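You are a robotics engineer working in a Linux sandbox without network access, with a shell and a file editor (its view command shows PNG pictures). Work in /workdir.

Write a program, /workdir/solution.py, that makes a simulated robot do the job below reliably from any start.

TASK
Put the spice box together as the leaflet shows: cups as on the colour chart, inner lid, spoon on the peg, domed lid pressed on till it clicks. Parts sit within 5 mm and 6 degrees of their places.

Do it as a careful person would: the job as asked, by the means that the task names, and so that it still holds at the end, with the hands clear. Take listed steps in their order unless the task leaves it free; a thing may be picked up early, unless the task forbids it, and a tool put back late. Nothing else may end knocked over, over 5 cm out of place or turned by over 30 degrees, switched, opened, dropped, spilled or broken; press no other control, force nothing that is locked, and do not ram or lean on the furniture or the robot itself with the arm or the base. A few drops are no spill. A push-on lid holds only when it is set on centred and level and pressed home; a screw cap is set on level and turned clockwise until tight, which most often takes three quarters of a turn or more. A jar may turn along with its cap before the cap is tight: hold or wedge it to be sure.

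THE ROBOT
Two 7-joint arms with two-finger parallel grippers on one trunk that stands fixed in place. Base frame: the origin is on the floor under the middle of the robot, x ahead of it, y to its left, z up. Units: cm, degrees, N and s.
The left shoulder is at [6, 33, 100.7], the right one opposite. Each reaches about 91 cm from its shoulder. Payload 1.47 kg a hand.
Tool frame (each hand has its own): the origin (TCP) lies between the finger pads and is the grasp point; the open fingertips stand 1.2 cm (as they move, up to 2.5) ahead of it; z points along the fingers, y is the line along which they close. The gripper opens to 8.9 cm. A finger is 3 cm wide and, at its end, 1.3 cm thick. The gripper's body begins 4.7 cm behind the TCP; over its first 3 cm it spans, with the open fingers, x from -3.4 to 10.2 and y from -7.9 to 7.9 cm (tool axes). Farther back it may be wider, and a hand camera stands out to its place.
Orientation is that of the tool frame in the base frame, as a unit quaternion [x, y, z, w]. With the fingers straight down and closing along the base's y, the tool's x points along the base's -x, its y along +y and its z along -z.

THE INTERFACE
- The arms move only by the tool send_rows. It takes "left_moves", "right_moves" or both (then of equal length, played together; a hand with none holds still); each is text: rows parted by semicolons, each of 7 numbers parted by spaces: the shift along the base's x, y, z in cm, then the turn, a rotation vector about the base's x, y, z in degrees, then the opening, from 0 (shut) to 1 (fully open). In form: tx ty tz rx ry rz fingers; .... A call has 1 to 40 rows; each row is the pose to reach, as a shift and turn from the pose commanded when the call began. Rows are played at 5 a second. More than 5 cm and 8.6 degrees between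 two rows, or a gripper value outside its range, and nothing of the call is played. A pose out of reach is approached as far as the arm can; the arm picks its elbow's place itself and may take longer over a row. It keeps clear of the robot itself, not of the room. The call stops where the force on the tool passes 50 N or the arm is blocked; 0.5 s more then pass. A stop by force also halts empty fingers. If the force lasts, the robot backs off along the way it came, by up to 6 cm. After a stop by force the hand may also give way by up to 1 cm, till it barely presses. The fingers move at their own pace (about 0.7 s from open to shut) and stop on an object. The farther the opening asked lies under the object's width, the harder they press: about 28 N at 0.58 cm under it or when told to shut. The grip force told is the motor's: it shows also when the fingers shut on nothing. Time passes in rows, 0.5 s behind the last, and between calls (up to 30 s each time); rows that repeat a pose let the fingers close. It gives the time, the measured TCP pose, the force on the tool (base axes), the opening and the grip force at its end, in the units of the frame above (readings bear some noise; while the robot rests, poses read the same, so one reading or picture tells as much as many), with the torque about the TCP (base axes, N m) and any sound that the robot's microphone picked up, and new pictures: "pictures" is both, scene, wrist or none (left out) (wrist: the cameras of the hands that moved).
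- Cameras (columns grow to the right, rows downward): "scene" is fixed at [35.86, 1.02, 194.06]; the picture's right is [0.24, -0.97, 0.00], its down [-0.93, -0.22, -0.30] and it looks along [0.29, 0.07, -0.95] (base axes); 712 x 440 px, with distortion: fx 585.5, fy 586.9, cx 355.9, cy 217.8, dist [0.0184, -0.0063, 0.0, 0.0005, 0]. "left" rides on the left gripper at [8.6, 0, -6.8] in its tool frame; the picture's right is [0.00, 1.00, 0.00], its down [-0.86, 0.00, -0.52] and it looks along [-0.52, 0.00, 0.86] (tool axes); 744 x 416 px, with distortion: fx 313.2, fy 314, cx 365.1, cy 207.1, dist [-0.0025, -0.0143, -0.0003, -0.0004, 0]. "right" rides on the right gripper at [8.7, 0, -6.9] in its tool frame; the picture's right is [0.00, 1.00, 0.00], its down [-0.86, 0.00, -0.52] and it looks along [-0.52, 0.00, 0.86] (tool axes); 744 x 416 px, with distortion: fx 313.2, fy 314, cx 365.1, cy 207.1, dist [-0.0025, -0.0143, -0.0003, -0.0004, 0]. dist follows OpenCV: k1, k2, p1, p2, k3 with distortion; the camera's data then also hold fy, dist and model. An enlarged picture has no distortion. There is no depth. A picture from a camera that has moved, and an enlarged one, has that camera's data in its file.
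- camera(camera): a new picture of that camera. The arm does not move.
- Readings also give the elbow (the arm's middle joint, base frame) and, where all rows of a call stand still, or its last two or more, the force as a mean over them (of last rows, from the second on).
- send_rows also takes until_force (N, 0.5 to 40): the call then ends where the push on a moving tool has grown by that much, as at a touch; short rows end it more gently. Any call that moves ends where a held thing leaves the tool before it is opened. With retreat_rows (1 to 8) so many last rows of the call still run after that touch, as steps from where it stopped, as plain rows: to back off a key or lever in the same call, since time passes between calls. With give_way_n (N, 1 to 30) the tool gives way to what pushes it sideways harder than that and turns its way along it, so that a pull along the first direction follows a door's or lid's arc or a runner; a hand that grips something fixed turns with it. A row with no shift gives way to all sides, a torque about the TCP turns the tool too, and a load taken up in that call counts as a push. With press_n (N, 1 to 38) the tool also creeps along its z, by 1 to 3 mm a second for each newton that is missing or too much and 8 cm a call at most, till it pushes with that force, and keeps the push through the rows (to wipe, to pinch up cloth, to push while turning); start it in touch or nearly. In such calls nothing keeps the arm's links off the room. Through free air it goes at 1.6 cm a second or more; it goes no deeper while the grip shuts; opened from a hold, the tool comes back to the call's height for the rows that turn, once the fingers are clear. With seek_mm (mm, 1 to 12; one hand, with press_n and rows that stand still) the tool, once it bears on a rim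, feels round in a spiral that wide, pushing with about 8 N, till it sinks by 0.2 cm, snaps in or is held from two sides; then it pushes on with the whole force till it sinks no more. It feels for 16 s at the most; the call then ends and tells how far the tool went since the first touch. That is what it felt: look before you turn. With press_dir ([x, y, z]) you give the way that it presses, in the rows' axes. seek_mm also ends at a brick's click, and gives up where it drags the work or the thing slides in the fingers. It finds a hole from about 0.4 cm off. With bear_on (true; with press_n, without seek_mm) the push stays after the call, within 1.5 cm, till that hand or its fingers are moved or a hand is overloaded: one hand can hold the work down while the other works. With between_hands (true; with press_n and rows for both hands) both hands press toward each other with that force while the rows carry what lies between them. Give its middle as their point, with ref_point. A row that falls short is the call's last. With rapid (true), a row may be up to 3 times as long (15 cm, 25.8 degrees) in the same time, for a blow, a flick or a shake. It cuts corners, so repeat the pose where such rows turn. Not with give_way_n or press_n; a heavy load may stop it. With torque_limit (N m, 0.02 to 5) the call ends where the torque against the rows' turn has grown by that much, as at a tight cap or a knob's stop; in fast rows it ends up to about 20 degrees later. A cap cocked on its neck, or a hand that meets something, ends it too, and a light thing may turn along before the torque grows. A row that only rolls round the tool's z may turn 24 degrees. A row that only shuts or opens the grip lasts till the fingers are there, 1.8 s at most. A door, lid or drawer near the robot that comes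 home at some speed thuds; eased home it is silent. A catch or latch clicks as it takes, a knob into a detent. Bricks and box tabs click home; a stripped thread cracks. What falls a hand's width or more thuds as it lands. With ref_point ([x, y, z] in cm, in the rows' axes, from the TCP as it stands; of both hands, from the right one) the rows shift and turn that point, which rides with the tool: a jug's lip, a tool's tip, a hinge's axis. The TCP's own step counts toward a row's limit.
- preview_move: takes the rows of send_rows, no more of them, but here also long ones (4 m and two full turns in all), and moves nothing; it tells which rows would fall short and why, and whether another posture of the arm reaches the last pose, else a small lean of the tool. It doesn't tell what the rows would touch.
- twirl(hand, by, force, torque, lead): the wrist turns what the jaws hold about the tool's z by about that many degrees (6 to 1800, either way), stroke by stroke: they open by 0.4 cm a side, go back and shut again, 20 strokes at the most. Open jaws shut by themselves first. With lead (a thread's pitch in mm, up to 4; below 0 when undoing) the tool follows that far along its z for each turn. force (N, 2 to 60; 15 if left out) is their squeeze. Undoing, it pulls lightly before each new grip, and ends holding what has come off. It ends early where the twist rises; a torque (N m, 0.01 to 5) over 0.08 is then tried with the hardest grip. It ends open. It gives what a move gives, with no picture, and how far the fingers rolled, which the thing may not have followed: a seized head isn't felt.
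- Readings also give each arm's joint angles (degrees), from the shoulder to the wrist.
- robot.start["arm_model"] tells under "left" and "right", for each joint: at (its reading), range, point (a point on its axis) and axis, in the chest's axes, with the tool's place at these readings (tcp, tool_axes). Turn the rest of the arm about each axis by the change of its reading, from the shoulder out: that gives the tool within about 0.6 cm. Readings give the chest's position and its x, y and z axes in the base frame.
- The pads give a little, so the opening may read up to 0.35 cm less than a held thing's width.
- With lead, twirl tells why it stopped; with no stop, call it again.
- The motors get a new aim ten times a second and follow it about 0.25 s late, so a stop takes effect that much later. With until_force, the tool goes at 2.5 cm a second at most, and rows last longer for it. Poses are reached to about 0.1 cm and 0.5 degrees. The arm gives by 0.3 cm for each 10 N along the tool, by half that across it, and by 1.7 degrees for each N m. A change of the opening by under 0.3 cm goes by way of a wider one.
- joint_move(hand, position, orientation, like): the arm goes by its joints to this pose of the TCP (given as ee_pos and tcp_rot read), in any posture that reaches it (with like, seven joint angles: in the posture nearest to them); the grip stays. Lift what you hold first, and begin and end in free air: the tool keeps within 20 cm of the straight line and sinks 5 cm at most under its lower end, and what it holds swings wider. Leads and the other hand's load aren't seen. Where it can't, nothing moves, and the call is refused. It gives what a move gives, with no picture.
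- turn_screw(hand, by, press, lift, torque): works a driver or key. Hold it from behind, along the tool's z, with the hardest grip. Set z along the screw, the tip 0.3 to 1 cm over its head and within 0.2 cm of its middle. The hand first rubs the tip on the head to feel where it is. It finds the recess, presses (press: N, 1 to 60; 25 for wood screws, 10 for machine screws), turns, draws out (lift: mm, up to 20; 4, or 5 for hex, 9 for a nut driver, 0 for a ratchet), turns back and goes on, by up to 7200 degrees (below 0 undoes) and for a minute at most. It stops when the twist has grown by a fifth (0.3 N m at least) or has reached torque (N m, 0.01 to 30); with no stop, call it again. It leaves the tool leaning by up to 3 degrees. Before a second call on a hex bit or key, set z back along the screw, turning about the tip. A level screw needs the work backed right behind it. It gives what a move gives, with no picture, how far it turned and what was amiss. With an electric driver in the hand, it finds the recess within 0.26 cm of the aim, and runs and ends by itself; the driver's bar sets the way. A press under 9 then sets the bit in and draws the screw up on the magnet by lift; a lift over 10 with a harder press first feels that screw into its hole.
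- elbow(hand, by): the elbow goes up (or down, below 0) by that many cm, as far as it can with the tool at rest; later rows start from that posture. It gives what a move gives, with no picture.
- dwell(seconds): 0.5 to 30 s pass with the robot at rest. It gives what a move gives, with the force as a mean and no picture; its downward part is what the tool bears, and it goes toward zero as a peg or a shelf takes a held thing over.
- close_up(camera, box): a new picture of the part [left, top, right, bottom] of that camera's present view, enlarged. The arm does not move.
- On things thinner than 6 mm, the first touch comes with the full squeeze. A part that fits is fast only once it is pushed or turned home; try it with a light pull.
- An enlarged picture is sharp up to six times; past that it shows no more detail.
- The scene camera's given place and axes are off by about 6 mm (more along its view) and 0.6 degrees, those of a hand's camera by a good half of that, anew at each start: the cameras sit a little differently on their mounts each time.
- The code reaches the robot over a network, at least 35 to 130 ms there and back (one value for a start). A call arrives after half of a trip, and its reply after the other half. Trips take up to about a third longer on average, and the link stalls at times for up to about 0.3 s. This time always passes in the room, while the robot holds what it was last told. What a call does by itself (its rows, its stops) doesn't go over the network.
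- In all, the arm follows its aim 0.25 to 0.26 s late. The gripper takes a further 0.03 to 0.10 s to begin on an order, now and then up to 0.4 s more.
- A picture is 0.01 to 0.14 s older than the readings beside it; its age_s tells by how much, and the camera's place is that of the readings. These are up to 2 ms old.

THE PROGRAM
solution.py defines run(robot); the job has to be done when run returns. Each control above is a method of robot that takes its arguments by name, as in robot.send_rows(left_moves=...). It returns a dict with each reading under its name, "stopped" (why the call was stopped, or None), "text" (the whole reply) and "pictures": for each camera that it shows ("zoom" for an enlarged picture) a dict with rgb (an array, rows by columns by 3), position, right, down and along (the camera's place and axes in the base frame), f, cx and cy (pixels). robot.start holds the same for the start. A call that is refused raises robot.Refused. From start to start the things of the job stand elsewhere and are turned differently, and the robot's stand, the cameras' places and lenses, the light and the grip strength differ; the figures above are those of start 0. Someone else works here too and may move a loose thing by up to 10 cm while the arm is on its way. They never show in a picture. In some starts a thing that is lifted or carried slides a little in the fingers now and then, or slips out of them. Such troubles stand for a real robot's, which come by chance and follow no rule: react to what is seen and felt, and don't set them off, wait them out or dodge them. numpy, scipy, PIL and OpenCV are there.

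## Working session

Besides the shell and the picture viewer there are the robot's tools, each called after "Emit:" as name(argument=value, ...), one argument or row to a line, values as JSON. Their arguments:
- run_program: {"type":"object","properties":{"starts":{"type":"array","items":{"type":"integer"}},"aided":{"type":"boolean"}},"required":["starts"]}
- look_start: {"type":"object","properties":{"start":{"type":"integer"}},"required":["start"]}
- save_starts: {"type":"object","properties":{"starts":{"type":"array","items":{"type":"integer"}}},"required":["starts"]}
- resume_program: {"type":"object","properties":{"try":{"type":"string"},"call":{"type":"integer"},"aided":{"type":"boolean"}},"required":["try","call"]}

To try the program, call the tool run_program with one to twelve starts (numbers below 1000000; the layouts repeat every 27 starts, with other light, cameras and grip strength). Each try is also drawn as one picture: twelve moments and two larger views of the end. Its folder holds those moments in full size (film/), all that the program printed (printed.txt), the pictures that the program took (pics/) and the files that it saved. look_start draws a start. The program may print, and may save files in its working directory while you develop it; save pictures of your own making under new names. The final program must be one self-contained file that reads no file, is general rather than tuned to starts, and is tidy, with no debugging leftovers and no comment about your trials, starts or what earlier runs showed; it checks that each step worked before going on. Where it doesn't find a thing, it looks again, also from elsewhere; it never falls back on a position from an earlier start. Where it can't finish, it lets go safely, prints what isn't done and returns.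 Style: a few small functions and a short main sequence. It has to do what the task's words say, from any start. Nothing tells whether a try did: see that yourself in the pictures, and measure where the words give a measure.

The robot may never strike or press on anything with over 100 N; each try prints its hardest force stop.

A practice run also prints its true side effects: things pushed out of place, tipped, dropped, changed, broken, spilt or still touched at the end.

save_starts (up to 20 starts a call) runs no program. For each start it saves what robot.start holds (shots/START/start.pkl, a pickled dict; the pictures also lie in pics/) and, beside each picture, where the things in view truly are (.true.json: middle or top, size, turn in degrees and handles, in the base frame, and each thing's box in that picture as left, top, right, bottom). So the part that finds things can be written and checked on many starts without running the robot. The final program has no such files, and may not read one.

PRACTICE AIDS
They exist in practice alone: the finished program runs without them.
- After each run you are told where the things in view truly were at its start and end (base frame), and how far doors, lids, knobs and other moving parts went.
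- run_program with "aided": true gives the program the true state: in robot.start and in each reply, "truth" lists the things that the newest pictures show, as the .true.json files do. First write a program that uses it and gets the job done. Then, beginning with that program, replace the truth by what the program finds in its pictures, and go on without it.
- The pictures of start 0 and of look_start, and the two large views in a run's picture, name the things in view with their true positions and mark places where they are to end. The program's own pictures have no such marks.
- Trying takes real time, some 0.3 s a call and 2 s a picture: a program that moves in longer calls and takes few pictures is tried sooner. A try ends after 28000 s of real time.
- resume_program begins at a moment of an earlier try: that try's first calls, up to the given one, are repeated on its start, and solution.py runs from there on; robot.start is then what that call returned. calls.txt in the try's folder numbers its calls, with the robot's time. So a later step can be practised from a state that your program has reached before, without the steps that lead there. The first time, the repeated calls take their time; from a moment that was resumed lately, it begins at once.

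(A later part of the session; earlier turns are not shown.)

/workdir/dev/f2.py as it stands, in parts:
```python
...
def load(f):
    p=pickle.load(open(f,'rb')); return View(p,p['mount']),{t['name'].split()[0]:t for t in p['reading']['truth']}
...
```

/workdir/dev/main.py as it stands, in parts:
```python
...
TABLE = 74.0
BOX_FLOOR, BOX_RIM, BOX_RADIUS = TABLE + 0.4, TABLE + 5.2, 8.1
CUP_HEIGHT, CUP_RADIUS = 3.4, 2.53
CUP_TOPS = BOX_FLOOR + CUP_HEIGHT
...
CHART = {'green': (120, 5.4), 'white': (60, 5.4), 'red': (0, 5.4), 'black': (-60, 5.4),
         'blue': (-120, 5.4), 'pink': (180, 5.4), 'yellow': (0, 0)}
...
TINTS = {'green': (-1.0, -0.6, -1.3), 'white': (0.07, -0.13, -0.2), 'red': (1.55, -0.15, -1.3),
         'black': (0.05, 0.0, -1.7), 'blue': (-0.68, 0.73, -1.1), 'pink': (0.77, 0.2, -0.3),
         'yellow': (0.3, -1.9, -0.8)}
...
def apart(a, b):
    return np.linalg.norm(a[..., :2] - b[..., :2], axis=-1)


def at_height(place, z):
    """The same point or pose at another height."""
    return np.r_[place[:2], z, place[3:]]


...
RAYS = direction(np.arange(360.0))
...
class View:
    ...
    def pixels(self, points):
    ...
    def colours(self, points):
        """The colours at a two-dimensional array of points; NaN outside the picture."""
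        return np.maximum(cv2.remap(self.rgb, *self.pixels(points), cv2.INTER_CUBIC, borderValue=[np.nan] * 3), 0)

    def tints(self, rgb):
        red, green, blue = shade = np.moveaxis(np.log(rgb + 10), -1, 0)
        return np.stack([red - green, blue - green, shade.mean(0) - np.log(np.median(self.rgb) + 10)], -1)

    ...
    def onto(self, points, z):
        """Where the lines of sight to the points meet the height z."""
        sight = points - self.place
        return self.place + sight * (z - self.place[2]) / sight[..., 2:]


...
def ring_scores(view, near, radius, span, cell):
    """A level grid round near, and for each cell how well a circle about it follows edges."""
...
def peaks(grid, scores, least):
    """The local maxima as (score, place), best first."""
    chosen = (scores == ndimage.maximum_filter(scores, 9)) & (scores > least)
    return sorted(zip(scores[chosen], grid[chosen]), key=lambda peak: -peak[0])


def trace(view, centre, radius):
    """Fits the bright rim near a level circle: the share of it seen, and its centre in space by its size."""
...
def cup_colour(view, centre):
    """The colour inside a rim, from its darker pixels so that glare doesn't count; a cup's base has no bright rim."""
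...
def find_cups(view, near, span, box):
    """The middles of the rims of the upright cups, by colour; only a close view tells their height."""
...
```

View /workdir/pics/m1.png

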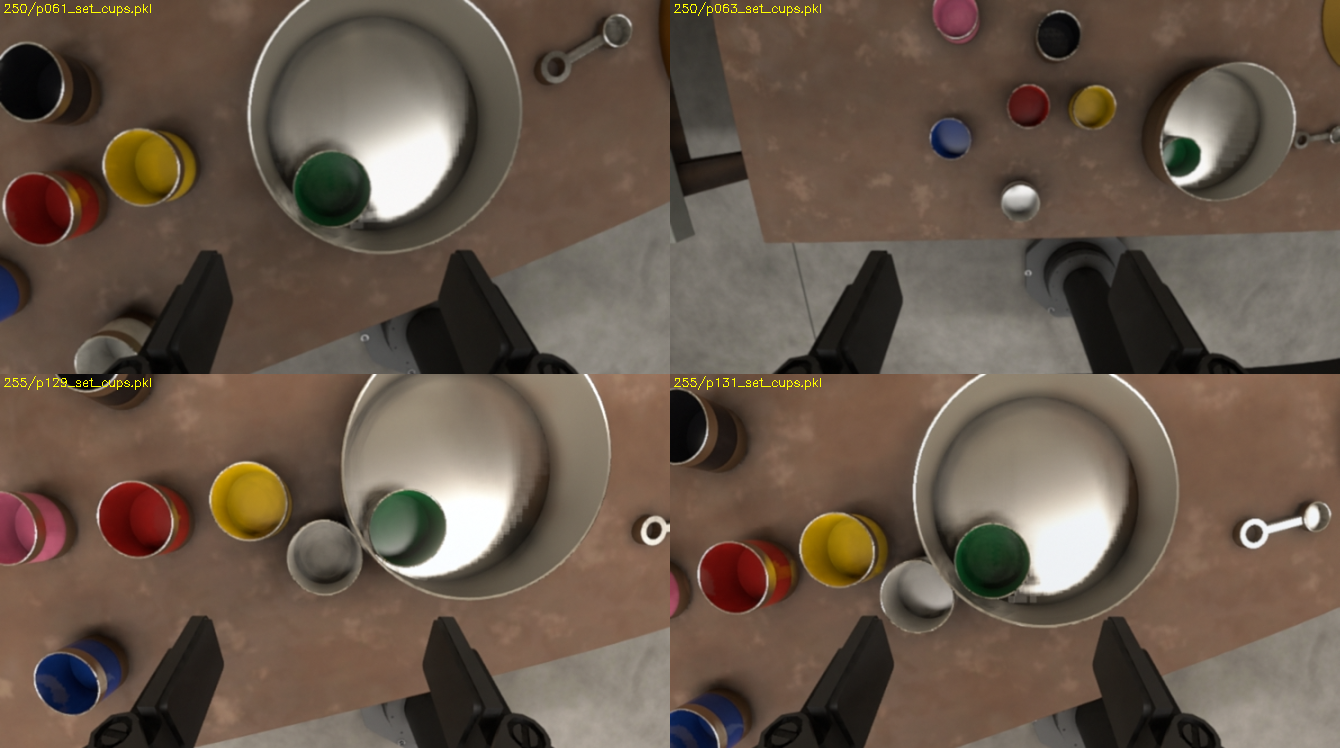

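```bash
cd /workdir && cat > dev/g2.py <<'E'
import sys; sys.path.insert(0,'dev')
from f2 import *
for f,near,span in [('runs/027_start250/p063_set_cups.pkl',[58,32,74.],30),('runs/027_start250/p038_set_cups.pkl',[68,18,74.],30),('runs/027_start250/p040_set_cups.pkl',[58.6,20,74.],13)]:
    view,T=load(f); near=np.array(near)
    print(f,find_cups(view,near,span,np.array([64.24,4.66,79.2])))
    scores = ring_scores(view, at_height(near, CUP_TOPS - 0.2), CUP_RADIUS, span + CUP_RADIUS, 0.15)
    for sc, guess in peaks(*scores, 0.42)[:14]:
        share, centre = trace(view, guess, CUP_RADIUS)
        rgb = view.colours(centre + np.array([1.2, 1.6, 2.0, 2.2, 2.3, CUP_RADIUS])[:, None, None] * RAYS[::4])
        print('  %.2f %.2f'%(sc,share),guess,centre,cup_colour(view,centre),'rim %.2f'%np.mean(rgb[5].sum(-1) > 1.05 * rgb[3].sum(-1)),view.tints(np.nanpercentile(rgb[:5], 18, axis=(0, 1))))
E
python3 dev/g2.py 2>&1 | grep -v Warn; ls dev/e*.py; grep -l cup_colour dev/*.py
```

```text
runs/027_start250/p063_set_cups.pkl {'yellow': array([67.74, 20.5 , 77.4 ]), 'blue': array([64.33, 38.46, 77.4 ]), 'red': array([68.05, 28.61, 77.4 ]), 'green': array([61.44,  9.27, 77.8 ]), 'black': array([75.86, 25.12, 77.4 ])}
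  0.85 0.83 [67.77 20.62 77.6 ] [67.74 20.43 77.18] yellow rim 0.79 [ 0.24 -1.92 -0.77]
  0.84 0.95 [64.47 38.32 77.6 ] [64.33 38.46 77.41] blue rim 0.87 [-0.52  0.65 -0.95]
  0.82 1.00 [68.22 28.57 77.6 ] [68.05 28.61 77.46] red rim 1.00 [ 1.09 -0.13 -1.1 ]
  0.80 0.57 [61.47  9.22 77.6 ] [61.65 10.08 79.06] green rim 0.73 [-0.77 -0.48 -0.93]
  0.78 0.99 [75.72 25.27 77.6 ] [75.88 25.11 77.33] black rim 1.00 [ 0.04  0.03 -1.67]
  0.72 0.38 [56.07 29.77 77.6 ] [56.37 29.76 78.36] white rim 0.46 [ 0.06 -0.09 -0.14]
  0.54 0.13 [57.42 30.07 77.6 ] [57.03 30.3  76.45] white rim 0.44 [ 0.17 -0.13 -0.45]
  0.52 0.38 [77.82 36.67 77.6 ] [78.23 36.88 76.44] pink rim 0.38 [ 0.63  0.21 -0.11]
  0.49 0.28 [60.42  8.17 77.6 ] [60.67  8.67 78.26] green rim 0.50 [-0.86 -0.5  -0.99]
  0.42 0.16 [44.07 20.62 77.6 ] [43.27 20.15 76.59] black rim 0.57 [ 0.05 -0.08 -1.44]
runs/027_start250/p038_set_cups.pkl {'yellow': array([67.77, 20.44, 77.4 ]), 'red': array([68.08, 28.57, 77.4 ]), 'green': array([58.6 , 19.98, 77.4 ]), 'black': array([75.9 , 25.06, 77.4 ]), 'pink': array([78.48, 36.95, 77.4 ]), 'blue': array([64.34, 38.46, 77.4 ])}
  0.87 0.88 [67.87 20.42 77.6 ] [67.73 20.47 76.91] yellow rim 0.90 [ 0.28 -1.29 -0.52]
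  0.78 1.00 [68.17 28.22 77.6 ] [68.09 28.53 77.53] red rim 0.97 [ 1.39 -0.1  -1.23]
  0.76 0.83 [58.87 19.97 77.6 ] [58.64 19.97 77.54] green rim 0.84 [-0.8  -0.57 -1.16]
  0.75 0.98 [75.82 24.77 77.6 ] [75.91 25.07 77.32] black rim 1.00 [ 0.05 -0.05 -1.53]
  0.72 0.93 [78.52 36.77 77.6 ] [78.49 36.99 77.33] pink rim 0.84 [ 0.73  0.24 -0.25]
  0.66 0.45 [56.47 28.97 77.6 ] [56.53 28.99 78.66] white rim 0.69 [ 0.07 -0.11 -0.17]
  0.65 0.66 [64.42 38.12 77.6 ] [64.34 38.48 77.37] blue rim 0.59 [-0.68  0.25 -1.17]
  0.59 0.18 [68.92 27.17 77.6 ] [69.09 26.78 77.75] white rim 0.60 [ 0.32 -0.16 -0.59]
  0.55 0.27 [60.22 19.67 77.6 ] [59.23 19.66 73.47] white rim 0.51 [-0.03 -0.22 -0.67]
  0.51 0.26 [57.52 28.37 77.6 ] [56.34 29.76 73.78] white rim 0.48 [ 0.17 -0.16 -0.55]
runs/027_start250/p040_set_cups.pkl {'red': array([68.08, 28.55, 77.4 ]), 'green': array([58.64, 19.98, 77.4 ]), 'yellow': array([67.76, 20.48, 77.4 ])}
  0.85 1.00 [67.97 28.32 77.6 ] [68.08 28.55 77.41] red rim 1.00 [ 1.6  -0.12 -1.18]
  0.85 1.00 [58.82 19.92 77.6 ] [58.65 19.97 77.45] green rim 1.00 [-1.08 -0.71 -1.52]
  0.69 0.84 [67.52 20.52 77.6 ] [67.77 20.48 77.37] yellow rim 0.88 [ 0.23 -2.25 -0.62]
  0.51 0.31 [60.32  8.22 77.6 ] [60.55  8.45 77.66] upturned rim 0.00 [ 0.03 -0.05  0.89]
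  0.42 0.21 [64.37 35.52 77.6 ] [64.33 35.25 78.12] blue rim 0.96 [-0.66  0.1  -1.1 ]
dev/e1.py
dev/e2.py
dev/e3.py
dev/e4.py
dev/e5.py
dev/e6.py
dev/e7.py
dev/e8.py
dev/e9.py
dev/g1.py
dev/g2.py
dev/main.py
dev/main_v1.py
dev/main_v2.py
dev/t13.py
```

```bash
cd /workdir && cat > dev/g3.py <<'E'
import sys,warnings; sys.path.insert(0,'dev'); warnings.simplefilter('ignore')
from f2 import *
import multiprocessing as mp
def job(f):
    try: view,T=load(f)
    except Exception as e: return []
    if 'round' not in T: return []
    box=np.array(T['round']['centre']); near=view.onto(view.place+view.axes[2],79.2); far=view.place[2]-77.4>30; span=30 if far else 13
    out=[]; got=set()
    scores = ring_scores(view, at_height(near, CUP_TOPS - 0.2), CUP_RADIUS, span + CUP_RADIUS, 0.15)
    for sc, guess in peaks(*scores, 0.42)[:10]:
        share, centre = trace(view, guess, CUP_RADIUS)
        level = CUP_TOPS if apart(guess, box) < BOX_RADIUS else TABLE + CUP_HEIGHT
        rgb = view.colours(centre + np.array([1.2, 1.6, 2.0, 2.2, 2.3, CUP_RADIUS])[:, None, None] * RAYS[::4])
        rgb2 = view.colours(guess + np.array([1.2, 1.6, 2.0, 2.2, 2.3, CUP_RADIUS])[:, None, None] * RAYS[::4])
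        k=[k for k in CHART if k in T and apart(np.array(T[k]['centre']),guess)<1.0 and T[k]['tilt']<3 and T[k]['centre'][2]<76.5 and k not in got]
        got.update(k)
        dup=min([apart(np.array(T[k]['centre']),guess) for k in CHART if k in T]+[99])
        out.append(dict(f=f,far=far,sc=sc,share=share,guess=guess,centre=centre,dz=(centre[2]-level)/(view.place[2]-level),true=k[0] if k else None,dup=dup,off=apart(guess,near),px=np.array(view.pixels(guess)),
            tint=view.tints(np.nanpercentile(rgb[:5], 18, axis=(0, 1))),tint2=view.tints(np.nanpercentile(rgb2[:5], 18, axis=(0, 1))),rim=np.mean(rgb[5].sum(-1) > 1.05 * rgb[3].sum(-1)),inbox=level==CUP_TOPS,
            table=np.median(view.tints(view.rgb[:250:4,::4]).reshape(-1,3),0)))
    return out
if __name__=='__main__':
    cv2.setNumThreads(1)
    fs=sorted(glob.glob('runs/02[147]_*/p*_set_cups.pkl')); print(len(fs))
    with mp.Pool(2) as p: R=sum(p.map(job,fs,8),[])
    pickle.dump(R,open('dev/cands.pkl','wb')); print(len(R))
E
time python3 dev/g3.py
```

```text
922
4802
real	3m9.858s
user	6m5.078s
sys	0m8.197s
```

```bash
cd /workdir && cat > dev/g4.py <<'E'
import sys,warnings; sys.path.insert(0,'dev'); warnings.simplefilter('ignore')
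from f2 import *
import matplotlib; matplotlib.use('Agg'); import matplotlib.pyplot as P
R=pickle.load(open('dev/cands.pkl','rb'))
fig,ax=P.subplots(2,2,figsize=(14,10)); C=dict(green='g',white='c',red='r',black='k',blue='b',pink='m',yellow='y')
for j,far in enumerate((False,True)):
    for k,c in C.items():
        t=np.array([r['tint'] for r in R if r['far']==far and r['true']==k and r['share']>0.45]); ax[0,j].plot(t[:,0],t[:,1],'.',c=c,ms=3)
        t=np.array([[r['sc'],r['share']] for r in R if r['far']==far and r['true']==k]); ax[1,j].plot(t[:,0],t[:,1],'.',c=c,ms=3)
    t=np.array([r['tint'] for r in R if r['far']==far and r['true'] is None and r['share']>0.45 and r['dup']>4]); ax[0,j].plot(t[:,0],t[:,1],'x',c='orange')
    t=np.array([[r['sc'],r['share']] for r in R if r['far']==far and r['true'] is None and r['dup']>4]); ax[1,j].plot(t[:,0],t[:,1],'x',c='orange')
    ax[0,j].grid()
P.tight_layout(); P.savefig('pics/m1.png',dpi=85)
for r in R:
    if r['true'] and r['share']>0.45:
        c=min(TINTS,key=lambda c:np.linalg.norm(r['tint']-TINTS[c]))
        if c!=r['true'] or (c=='white' and r['rim']<=0.3): print(r['f'][5:22],'far' if r['far'] else 'near',r['true'],c,r['tint'],'%.2f %.2f rim %.2f'%(r['sc'],r['share'],r['rim']),r['px'].round())
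E
python3 dev/g4.py
```

```text
Traceback (most recent call last):
  File "/workdir/dev/g4.py", line 3, in <module>
    import matplotlib; matplotlib.use('Agg'); import matplotlib.pyplot as P
    ^^^^^^^^^^^^^^^^^
ModuleNotFoundError: No module named 'matplotlib'
```

View /workdir/pics/m1.png

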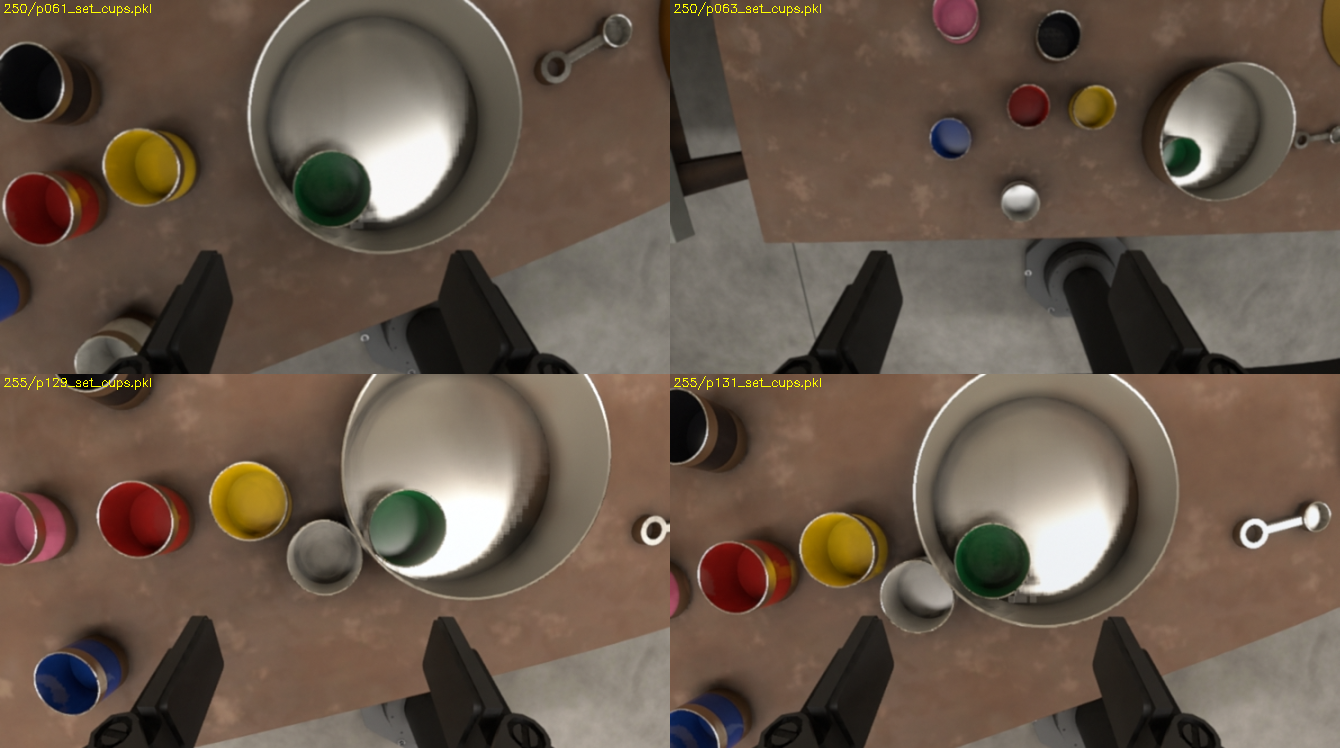

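```bash
cd /workdir && cat > dev/g4.py <<'E'
import sys,warnings; sys.path.insert(0,'dev'); warnings.simplefilter('ignore')
from f2 import *
R=pickle.load(open('dev/cands.pkl','rb'))
C=dict(green=(0,160,0),white=(200,200,0),red=(0,0,220),black=(0,0,0),blue=(220,0,0),pink=(220,0,220),yellow=(0,190,220))
def panel(sets,x0,x1,y0,y1,step):
    im=np.full((420,600,3),255,np.uint8); P=lambda x,y:(int((x-x0)/(x1-x0)*600),int((y1-y)/(y1-y0)*420))
    for g in np.arange(-3,3,step):
        cv2.line(im,P(g,y0),P(g,y1),(220,220,220)); cv2.line(im,P(x0,g),P(x1,g),(220,220,220)); cv2.putText(im,'%.1f'%g,P(g,y0),0,.35,(0,0,0)); cv2.putText(im,'%.1f'%g,P(x0,g),0,.35,(0,0,0))
    for c,t in sets:
        for x,y in t:
            if np.isfinite(x+y): cv2.circle(im,P(x,y),1,c,-1) if c else cv2.drawMarker(im,P(x,y),(0,120,255),cv2.MARKER_TILTED_CROSS,6)
    return im
rows=[]
for far in (False,True):
    Q=[r for r in R if r['far']==far]; N=[r for r in Q if r['true'] is None and r['dup']>4]
    rows.append(np.hstack([panel([(c,[r['tint'][:2] for r in Q if r['true']==k and r['share']>0.45]) for k,c in C.items()]+[(None,[r['tint'][:2] for r in N if r['share']>0.45])],-1.5,2,-2.5,1.2,.5),
      panel([(c,[(r['sc'],r['share']) for r in Q if r['true']==k]) for k,c in C.items()]+[(None,[(r['sc'],r['share']) for r in N])],0.4,1,0,1.02,.1)]))
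cv2.imwrite('pics/m1.png',np.vstack(rows))
for r in R:
    if r['true'] and r['share']>0.45:
        c=min(TINTS,key=lambda c:np.linalg.norm(r['tint']-TINTS[c]))
        if c!=r['true'] or (c=='white' and r['rim']<=0.3): print(r['f'][5:22],'far' if r['far'] else 'near',r['true'],c,r['tint'],'%.2f %.2f rim %.2f'%(r['sc'],r['share'],r['rim']),r['px'].round())
E
python3 dev/g4.py
```

```text
021_start205/p061 far white white [ 0.05 -0.15 -0.1 ] 0.70 0.52 rim 0.30 [376. 213.]
021_start205/p072 far green black [-0.24 -0.17 -1.11] 0.43 0.51 rim 0.60 [167. 338.]
021_start209/p059 near blue green [-0.53 -0.22 -1.28] 0.53 0.68 rim 0.76 [196. 297.]
021_start212/p091 near blue black [ 0.15 -0.17 -1.01] 0.46 0.46 rim 0.48 [229. 316.]
021_start212/p399 near blue black [ 0.15 -0.18 -1.04] 0.47 0.47 rim 0.51 [230. 315.]
021_start215/p097 near yellow black [ 0.15 -0.86 -1.09] 0.43 0.59 rim 0.41 [489. 349.]
024_start225/p038 far pink white [ 0.31 -0.07 -0.7 ] 0.58 0.77 rim 0.58 [195. 261.]
024_start226/p038 far blue green [-0.55 -0.02 -1.12] 0.55 0.65 rim 0.66 [207. 276.]
024_start226/p099 far green white [-0.21 -0.27 -0.37] 0.77 0.75 rim 0.76 [431. 213.]
024_start233/p111 near pink white [ 0.14 -0.08 -0.73] 0.52 0.69 rim 0.60 [163. 325.]
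024_start234/p078 near blue green [-0.51 -0.17 -1.15] 0.47 0.53 rim 0.56 [211. 300.]
027_start250/p059 far green white [-0.13 -0.14 -0.35] 0.83 0.69 rim 0.60 [451. 247.]
027_start250/p099 far green white [-0.14 -0.17 -0.35] 0.83 0.73 rim 0.60 [451. 248.]
027_start250/p124 far green white [-0.14 -0.17 -0.35] 0.82 0.72 rim 0.60 [453. 248.]
027_start250/p230 far green white [-0.12 -0.15 -0.37] 0.82 0.67 rim 0.60 [451. 248.]
027_start250/p246 far red pink [ 0.48 -0.09 -0.69] 0.51 0.45 rim 0.58 [348. 304.]
027_start250/p246 far white black [ 0.04  0.01 -1.35] 0.44 0.50 rim 0.59 [322. 340.]
027_start250/p330 far green white [-0.16 -0.2  -0.41] 0.82 0.70 rim 0.60 [452. 250.]
027_start250/p330 far yellow pink [ 0.64  0.1  -0.35] 0.76 0.87 rim 0.97 [349. 215.]
027_start250/p332 near yellow pink [ 0.78  0.16 -1.02] 0.75 0.54 rim 0.91 [371. 205.]
027_start250/p336 near yellow pink [ 0.8   0.13 -1.09] 0.80 0.60 rim 1.00 [351. 215.]
027_start250/p338 far yellow pink [ 0.81  0.2  -0.54] 0.73 0.86 rim 0.63 [445. 314.]
027_start250/p340 near yellow pink [ 0.79  0.18 -0.82] 0.73 0.58 rim 0.83 [351. 192.]
027_start250/p344 near yellow red [ 0.93  0.25 -1.16] 0.76 0.54 rim 0.88 [408. 215.]
027_start250/p346 far red pink [ 0.8  -0.06 -0.83] 0.82 0.66 rim 1.00 [348. 302.]
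027_start250/p348 near blue white [-0.1  -0.02 -0.89] 0.45 0.51 rim 0.63 [491. 300.]
027_start251/p077 far green white [-0.25 -0.25 -0.48] 0.74 0.66 rim 0.77 [433. 214.]
027_start251/p130 far green white [-0.27 -0.25 -0.51] 0.75 0.67 rim 0.81 [436. 214.]
027_start251/p207 far green white [-0.27 -0.24 -0.5 ] 0.76 0.66 rim 0.79 [436. 216.]
027_start251/p217 near pink white [ 0.26  0.07 -0.66] 0.58 0.68 rim 0.64 [186. 262.]
027_start251/p262 far green white [-0.28 -0.26 -0.52] 0.74 0.65 rim 0.78 [435. 213.]
027_start251/p307 far green white [-0.25 -0.24 -0.51] 0.72 0.70 rim 0.81 [435. 214.]
027_start251/p350 far green white [-0.26 -0.25 -0.51] 0.74 0.71 rim 0.80 [434. 214.]
027_start251/p395 far green white [-0.27 -0.25 -0.5 ] 0.76 0.71 rim 0.82 [435. 212.]
027_start251/p405 near pink white [ 0.24  0.07 -0.68] 0.56 0.65 rim 0.62 [185. 265.]
027_start254/p096 far green white [-0.41 -0.41 -0.75] 0.76 0.74 rim 0.86 [438. 198.]
027_start254/p175 far white white [ 0.02 -0.13  0.08] 0.56 0.57 rim 0.30 [137. 322.]
027_start254/p228 far green white [-0.44 -0.43 -0.75] 0.77 0.82 rim 0.87 [440. 199.]
027_start255/p129 near green white [-0.34 -0.35 -0.71] 0.81 0.79 rim 0.82 [451. 172.]
027_start255/p133 near green white [-0.31 -0.32 -0.72] 0.79 0.77 rim 0.82 [447. 173.]
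027_start255/p137 near green white [-0.32 -0.34 -0.7 ] 0.81 0.77 rim 0.82 [451. 174.]
027_start255/p141 near green white [-0.29 -0.32 -0.7 ] 0.79 0.80 rim 0.80 [448. 175.]
027_start255/p145 near green white [-0.35 -0.34 -0.72] 0.79 0.75 rim 0.82 [446. 172.]
027_start255/p149 near green white [-0.32 -0.34 -0.72] 0.80 0.75 rim 0.82 [450. 174.]
027_start255/p153 near green white [-0.31 -0.33 -0.69] 0.80 0.77 rim 0.82 [451. 177.]
```

View /workdir/pics/m1.png

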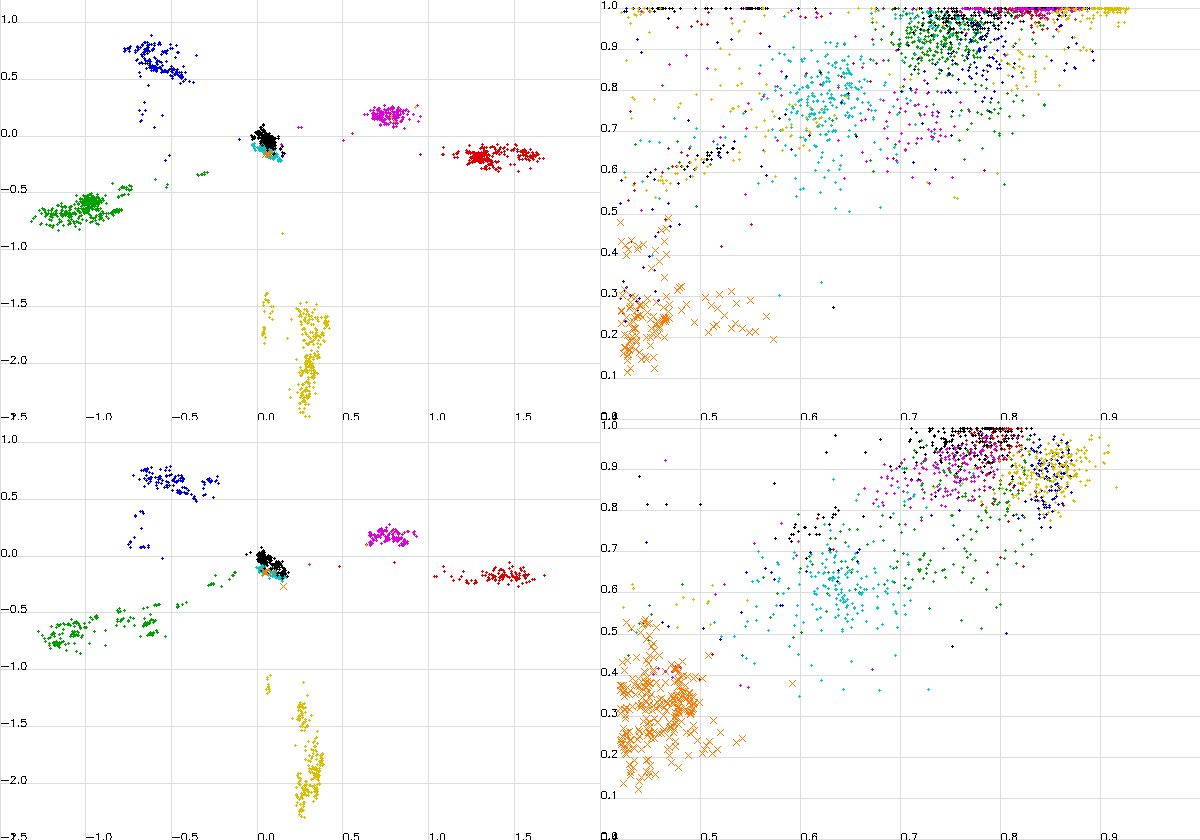

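```bash
cd /workdir && cat > dev/g5.py <<'E'
import sys,warnings; sys.path.insert(0,'dev'); warnings.simplefilter('ignore')
from f2 import *
R=pickle.load(open('dev/cands.pkl','rb'))
T2=dict(TINTS)
for k in CHART:
    t=np.array([r['tint'] for r in R if r['true']==k and r['share']>0.45]); print(k,len(t),np.nanpercentile(t,[1,50,99],axis=0).T.ravel())
T2={'green': (-1.0, -0.6, -1.3), 'white': (0.06, -0.13, -0.3), 'red': (1.4, -0.17, -1.3),
         'black': (0.05, -0.05, -1.7), 'blue': (-0.6, 0.67, -1.1), 'pink': (0.77, 0.18, -0.4),
         'yellow': (0.26, -1.85, -0.8)}
for w,b in ((3,1),(4,1),(4,0.7),(5,0.7)):
  good={k:[] for k in CHART};bad=[]
  for r in R:
    if r['sc']+r['share']>1 and (r['far'] or abs(r['dz'])<0.045) and (r['true'] or r['dup']>4) and not('start250/p3' in r['f']):
        g={c:np.linalg.norm((r['tint']-T2[c])*([w,w,b] if c in('white','black') else [1,1,b])) for c in T2}; c=min(g,key=g.get)
        if c==r['true']: good[c].append(g[c])
        else: bad.append((r['true'],c,'F' if r['far'] else 'N',round(float(g[c]),2)))
  print(w,b,{k:np.percentile(v,[50,99,100]) for k,v in good.items()}); print('  ',bad)
E
python3 dev/g5.py
```

```text
green 560 [-1.26 -0.99 -0.23 -0.81 -0.63 -0.22 -1.59 -1.3  -0.45]
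white 499 [-0.02  0.06  0.15 -0.21 -0.13 -0.06 -0.57  0.    0.33]
red 354 [ 1.04  1.36  1.64 -0.29 -0.18 -0.07 -1.6  -1.1  -0.9 ]
black 464 [-0.02  0.06  0.16 -0.17 -0.04  0.07 -2.06 -1.67 -1.42]
blue 313 [-0.76 -0.57 -0.23 -0.15  0.64  0.82 -1.5  -1.17 -0.89]
pink 366 [ 0.44  0.77  0.92  0.05  0.17  0.26 -0.74 -0.41 -0.02]
yellow 509 [ 0.04  0.3   0.62 -2.4  -1.88  0.02 -1.28 -0.8  -0.51]
3 1 {'green': array([0.19, 0.93, 1.11]), 'white': array([0.34, 0.63, 0.69]), 'red': array([0.29, 0.43, 0.46]), 'black': array([0.23, 0.5 , 0.54]), 'blue': array([0.22, 0.6 , 0.7 ]), 'pink': array([0.12, 0.49, 0.62]), 'yellow': array([0.25, 0.87, 1.04])}
   [('blue', 'green', 'N', 0.6), ('green', 'white', 'F', 0.9), ('pink', 'white', 'N', 0.52), ('green', 'white', 'F', 0.59), ('green', 'white', 'F', 0.6), ('green', 'white', 'F', 0.62), ('green', 'white', 'F', 0.56), ('green', 'white', 'F', 1.02), ('green', 'white', 'F', 1.07), ('green', 'white', 'F', 1.06), ('green', 'white', 'F', 1.02), ('green', 'white', 'F', 1.05), ('green', 'white', 'F', 1.07)]
4 1 {'green': array([0.19, 0.93, 1.11]), 'white': array([0.35, 0.64, 0.72]), 'red': array([0.29, 0.43, 0.46]), 'black': array([0.28, 0.65, 0.72]), 'blue': array([0.22, 0.6 , 0.7 ]), 'pink': array([0.12, 0.49, 0.62]), 'yellow': array([0.25, 0.87, 1.04])}
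   [('blue', 'green', 'N', 0.6), ('green', 'pink', 'F', 1.07), ('pink', 'white', 'N', 0.58), ('green', 'white', 'F', 0.78), ('green', 'white', 'F', 0.8), ('green', 'white', 'F', 0.82), ('green', 'white', 'F', 0.74), ('green', 'pink', 'F', 1.11), ('green', 'pink', 'F', 1.13), ('green', 'pink', 'F', 1.13), ('green', 'pink', 'F', 1.11), ('green', 'pink', 'F', 1.12), ('green', 'pink', 'F', 1.13)]
4 0.7 {'green': array([0.17, 0.97, 1.01]), 'white': array([0.28, 0.51, 0.55]), 'red': array([0.23, 0.37, 0.4 ]), 'black': array([0.25, 0.64, 0.71]), 'blue': array([0.2 , 0.6 , 0.69]), 'pink': array([0.11, 0.38, 0.57]), 'yellow': array([0.25, 0.8 , 1.02])}
   [('blue', 'green', 'N', 0.6), ('green', 'pink', 'F', 1.07), ('pink', 'white', 'N', 0.5), ('green', 'white', 'F', 0.78), ('green', 'white', 'F', 0.8), ('green', 'white', 'F', 0.82), ('green', 'white', 'F', 0.74)]
5 0.7 {'green': array([0.17, 0.97, 1.01]), 'white': array([0.32, 0.59, 0.64]), 'red': array([0.23, 0.37, 0.4 ]), 'black': array([0.3 , 0.8 , 0.89]), 'blue': array([0.2 , 0.6 , 0.69]), 'pink': array([0.11, 0.38, 0.57]), 'yellow': array([0.25, 0.8 , 1.02])}
   [('blue', 'green', 'N', 0.6), ('green', 'pink', 'F', 1.07), ('pink', 'white', 'N', 0.58), ('green', 'pink', 'F', 0.96), ('green', 'pink', 'F', 0.97), ('green', 'pink', 'F', 0.98), ('green', 'white', 'F', 0.92)]
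```

```bash
cd /workdir && cp dev/main.py dev/main_v3.py && grep -h " fallen " runs/027_*/log.txt /dev/null -H | sed 's/runs.027_start//; s/.log.txt//' | cut -c1-170; cat dev/f3.py
```

```text
250: 80 131.4 fallen white near [64.24  4.66] 8 score 0.47 [57.47  3.66 78.39] tilt 99 az 3 err [  1.77 -25.94   2.69] true tilt 0
250: 86 142.7 fallen white near [60.68  7.25] 6 score 0.7 [56.97  5.89 76.88] tilt 84 az -8 err [  1.27 -23.71   1.18] true tilt 0
250:145 245.4 fallen white near [64.25  4.62] 8 score 0.46 [57.56  3.89 78.29] tilt 96 az 4 err [ -1.04 -10.61   1.69] true tilt 90
250:151 257.1 fallen white near [62.58 13.89] 6 score 0.51 [58.64 14.29 76.34] tilt 15 az -60 err [ 0.04 -0.21 -0.26] true tilt 90
250:159 269.2 fallen white near [58.58 14.39] 3 score 1.01 [58.48 14.52 76.64] tilt 91 az -78 err [-0.12  0.02  0.04] true tilt 90
250:259 454.2 fallen black near [64.27  4.58] 8 score 1.68 [67.91  5.21 79.31] tilt 7 az -20 err [-0.19  0.01 -0.19] true tilt 0
250:359 645.4 fallen pink near [64.26  4.59] 8 score 0.54 [69.65  4.7  79.17] tilt 175 az -120 err [  1.15 -15.4    0.07] true tilt 0
250:365 656.7 fallen pink near [67.87 19.14] 6 score 1.05 [68.79 19.45 76.58] tilt 22 az 132 err [ 0.29 -0.65 -2.52] true tilt 0
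250:461 832.5 fallen brass near [64.29  4.66] 8 score 1.12 [71.94 -6.1  77.23] tilt 22 az -53 err [-0.16  0.4  -0.87] true tilt 23
251:102 170.4 fallen white near [67.85  5.53] 8 score 0.67 [60.81  4.25 78.24] tilt 107 az 9 err [ -1.79 -11.45   1.64] true tilt 90
251:108 182.3 fallen white near [63.64 18.13] 6 score 0.66 [62.72 15.64 76.26] tilt 13 az -87 err [ 0.12 -0.06 -0.34] true tilt 90
251:116 194.8 fallen white near [63.14 15.13] 3 score 0.77 [62.65 15.66 76.24] tilt 13 az -90 err [ 0.05 -0.04 -0.36] true tilt 90
251:153 264.5 fallen white near [67.87  5.53] 8 score 0.64 [60.69  4.45 78.15] tilt 106 az 10 err [ -1.01 -11.05   1.55] true tilt 90
251:159 275.7 fallen white near [61.16 12.95] 6 score 1.19 [61.61 15.53 76.62] tilt 89 az -74 err [-0.09  0.03  0.02] true tilt 90
251:234 424.1 fallen white near [67.83  5.56] 8 score 0.58 [60.65  4.33 78.  ] tilt 107 az 9 err [-20.05 -19.07   2.3 ] true tilt 180
251:240 437.3 fallen white near [71.25 22.81] 6 score -0.03 [74.09 12.85 77.31] tilt 72 az -149 err [ -6.61 -10.55   1.61] true tilt 180
251:248 450.1 fallen white near [80.75 23.31] 3 score 1.21 [80.64 23.42 75.79] tilt 1 az 8 err [-0.06  0.02  0.09] true tilt 180
251:287 527.0 fallen white near [67.87  5.53] 8 score 0.6 [60.74  4.43 78.27] tilt 108 az 10 err [-19.96 -18.97   2.57] true tilt 180
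251:293 540.1 fallen white near [80.68 25.57] 6 score 1.19 [80.74 23.51 75.71] tilt 0 az 23 err [0.04 0.11 0.01] true tilt 180
251:330 612.3 fallen white near [67.85  5.55] 8 score 0.56 [60.64  4.51 78.13] tilt 107 az 9 err [-20.16 -18.89   2.43] true tilt 180
251:336 625.6 fallen white near [80.5  25.66] 6 score 1.22 [80.73 23.46 75.82] tilt 2 az -127 err [-0.07  0.06  0.12] true tilt 180
251:375 703.0 fallen white near [67.86  5.54] 8 score 0.55 [60.76  4.48 78.4 ] tilt 106 az 13 err [-20.14 -18.92   2.7 ] true tilt 180
251:381 716.2 fallen white near [80.33 25.38] 6 score 1.25 [80.77 23.55 75.73] tilt 0 az 33 err [-0.13  0.15  0.03] true tilt 180
251:422 795.5 fallen white near [67.84  5.55] 8 score 0.59 [60.63  4.42 78.2 ] tilt 108 az 9 err [-20.27 -18.98   2.5 ] true tilt 180
251:428 809.7 fallen white near [80.16 25.57] 6 score 1.23 [80.76 23.45 75.72] tilt 0 az 101 err [-0.14  0.05  0.02] true tilt 180
252:100 162.9 fallen white near [72.59  6.28] 8 score 1.01 [73.68 11.78 80.62] tilt 158 az 71 err [ 0.08 -0.12  0.42] true tilt 22
252:175 300.9 fallen red near [72.66  6.43] 8 score 1.31 [75.34 11.03 79.55] tilt 34 az -112 err [ 0.14  0.13 -0.05] true tilt 33
252:342 597.2 fallen brass near [72.69  6.23] 8 score 0.55 [76.78 -5.45 75.82] tilt 9 az -58 err [-0.32  0.65 -2.38] true tilt 24
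252:348 606.9 fallen brass near [75.36 -2.69] 6 score 1.4 [76.97 -5.82 77.31] tilt 23 az -68 err [-0.13  0.28 -0.89] true tilt 24
252:382 667.5 fallen brass near [72.69  6.23] 8 score 0.39 [77.74 -5.47 77.05] tilt 5 az -52 err [-0.46  1.53 -0.85] true tilt 22
252:388 677.2 fallen brass near [76.93 -6.79] 6 score 1.47 [78.   -6.72 77.13] tilt 21 az -70 err [-0.2   0.28 -0.77] true tilt 22
252:524 913.1 fallen domed near [72.71  6.23] 8 score 0.78 [70.82  0.09 78.94] tilt 24 az -106 err [ 0.22  0.49 -1.16] true tilt 25
253:119 182.7 fallen red near [67.92  5.55] 8 score 0.49 [70.16  9.73 79.16] tilt 162 az 54 err [  3.16 -19.77   3.46] true tilt 0
253:125 193.8 fallen red near [69.95  8.22] 6 score 0.39 [70.21  9.75 79.27] tilt 168 az 44 err [  3.21 -19.75   3.57] true tilt 0
253:133 206.1 fallen red near [ 78.95 -10.78] 3 score -0.0 [ 74.26 -13.95  76.49] tilt 159 az -158 err [  7.26 -43.45   0.79] true tilt 0
253:141 219.2 fallen red near [67.  29.5] 3 score 1.79 [66.94 29.44 75.79] tilt 1 az 149 err [-0.06 -0.06  0.09] true tilt 0
254:115 186.7 fallen red near [69.48  4.53] 8 score 1.03 [66.3   0.71 76.99] tilt 90 az -73 err [-0.2  -0.09  0.09] true tilt 90
254:148 250.7 fallen red near [69.49  4.54] 8 score 1.03 [66.29  0.73 76.91] tilt 90 az -72 err [-0.21 -0.07 -0.09] true tilt 90
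254:181 315.2 fallen red near [69.47  4.57] 8 score 1.03 [66.29  0.69 77.01] tilt 89 az -71 err [-0.21 -0.11  0.01] true tilt 90
254:214 381.1 fallen red near [69.49  4.55] 8 score 1.06 [66.25  0.69 77.03] tilt 90 az -72 err [-0.25 -0.11  0.03] true tilt 90
254:247 445.7 fallen red near [69.48  4.57] 8 score 1.07 [66.3   0.75 76.99] tilt 91 az -73 err [-0.2  -0.05 -0.01] true tilt 90
254:280 510.4 fallen red near [69.51  4.58] 8 score 1.06 [66.33  0.66 76.97] tilt 88 az -71 err [-0.17 -0.14 -0.03] true tilt 90
255:159 209.7 fallen white near [66.29  6.9 ] 8 score 0.54 [59.1   5.57 77.86] tilt 107 az 14 err [ -4.   -11.83   2.16] true tilt 0
255:165 221.0 fallen white near [64.33 15.3 ] 6 score 0.93 [63.09 17.31 75.82] tilt 2 az 159 err [-0.01 -0.09  0.12] true tilt 0
255:485 753.5 fallen domed near [66.24  7.02] 8 score 0.35 [66.16  7.56 78.54] tilt 10 az 101 err [ 1.96 12.96 -0.96] true tilt 21
255:491 762.8 fallen domed near [64.23 -3.83] 6 score 1.14 [64.22 -4.78 78.29] tilt 20 az -100 err [ 0.02  0.62 -1.21] true tilt 21
import sys; sys.path.insert(0,'dev')
from f2 import *
import main, multiprocessing as mp
S=list(samples()); WIDE='w' in sys.argv
def overlay(v,g,c,part=CUP,half=53):
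    im=np.ascontiguousarray(v.rgb[:,:,::-1].astype(np.uint8)); a=g[3:]; u=unit(np.cross(a,[.6,.8,.3])); sp=RAYS[::6,:1]*u+RAYS[::6,1:2]*np.cross(a,u)
    for r,h,col in ((2.55,1.7,(255,0,255)),(2.4,-1.5,(255,255,0))):
        x,y=v.pixels(g[:3]+h*a+r*sp)
        for p in zip(x,y): cv2.circle(im,(int(p[0]+.5),int(p[1]+.5)),0,col,-1)
    x,y=v.pixels(c); return cv2.getRectSubPix(im,(2*half,2*half),(float(x),float(y)))
def job(i):
    run,col,T,vs,ws=S[i]; box=np.array(T['round']['centre']); t=T[col]; c=np.array(t['centre'])
    cups=[np.array(T[k]['centre'])+[0,0,1.7] for k in CHART if k in T and k!=col]
    t0=time.time(); s,g=fit_fallen(vs[:3],CUP,TINTS[col],c+[1,-1,0],4,box,cups)
    out='%s %-6s tilt %3d z %.1f %s | %.2f %s tilt %3d az %4d %.0fs'%(run,col,t['tilt'],c[2],'box' if apart(c,box)<9 else '   ',s,g[:3]-c,np.degrees(np.arccos(g[5])),azimuth(g[3:]),time.time()-t0)
    if WIDE:
        for (v,tt),(x,y) in zip(ws,SWEEP[:4]+SWEEP[5:6]):
            s,h=fit_fallen([v],CUP,TINTS[col],np.array([x,y,78.]),22,box,cups); out+=' | %.2f %s%s'%(s,'ok ' if apart(h,c)<2 else 'BAD','*' if apart(c,np.array([x,y]))<18 else ' ')
    im=np.hstack([overlay(v,g,c) for v in vs[:3]]); cv2.putText(im,run+col,(2,10),0,0.35,(0,255,255),1)
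    return out,im
if __name__=='__main__':
    cv2.setNumThreads(1)
    with mp.Pool(2) as p: R=p.map(job,range(len(S)))
    for o,_ in R: print(o)
    cells=[im for _,im in R]
    while len(cells)%4: cells.append(cells[0]*0)
    cv2.imwrite('pics/m1.png',np.vstack([np.hstack(cells[i:i+4]) for i in range(0,len(cells),4)]))
```

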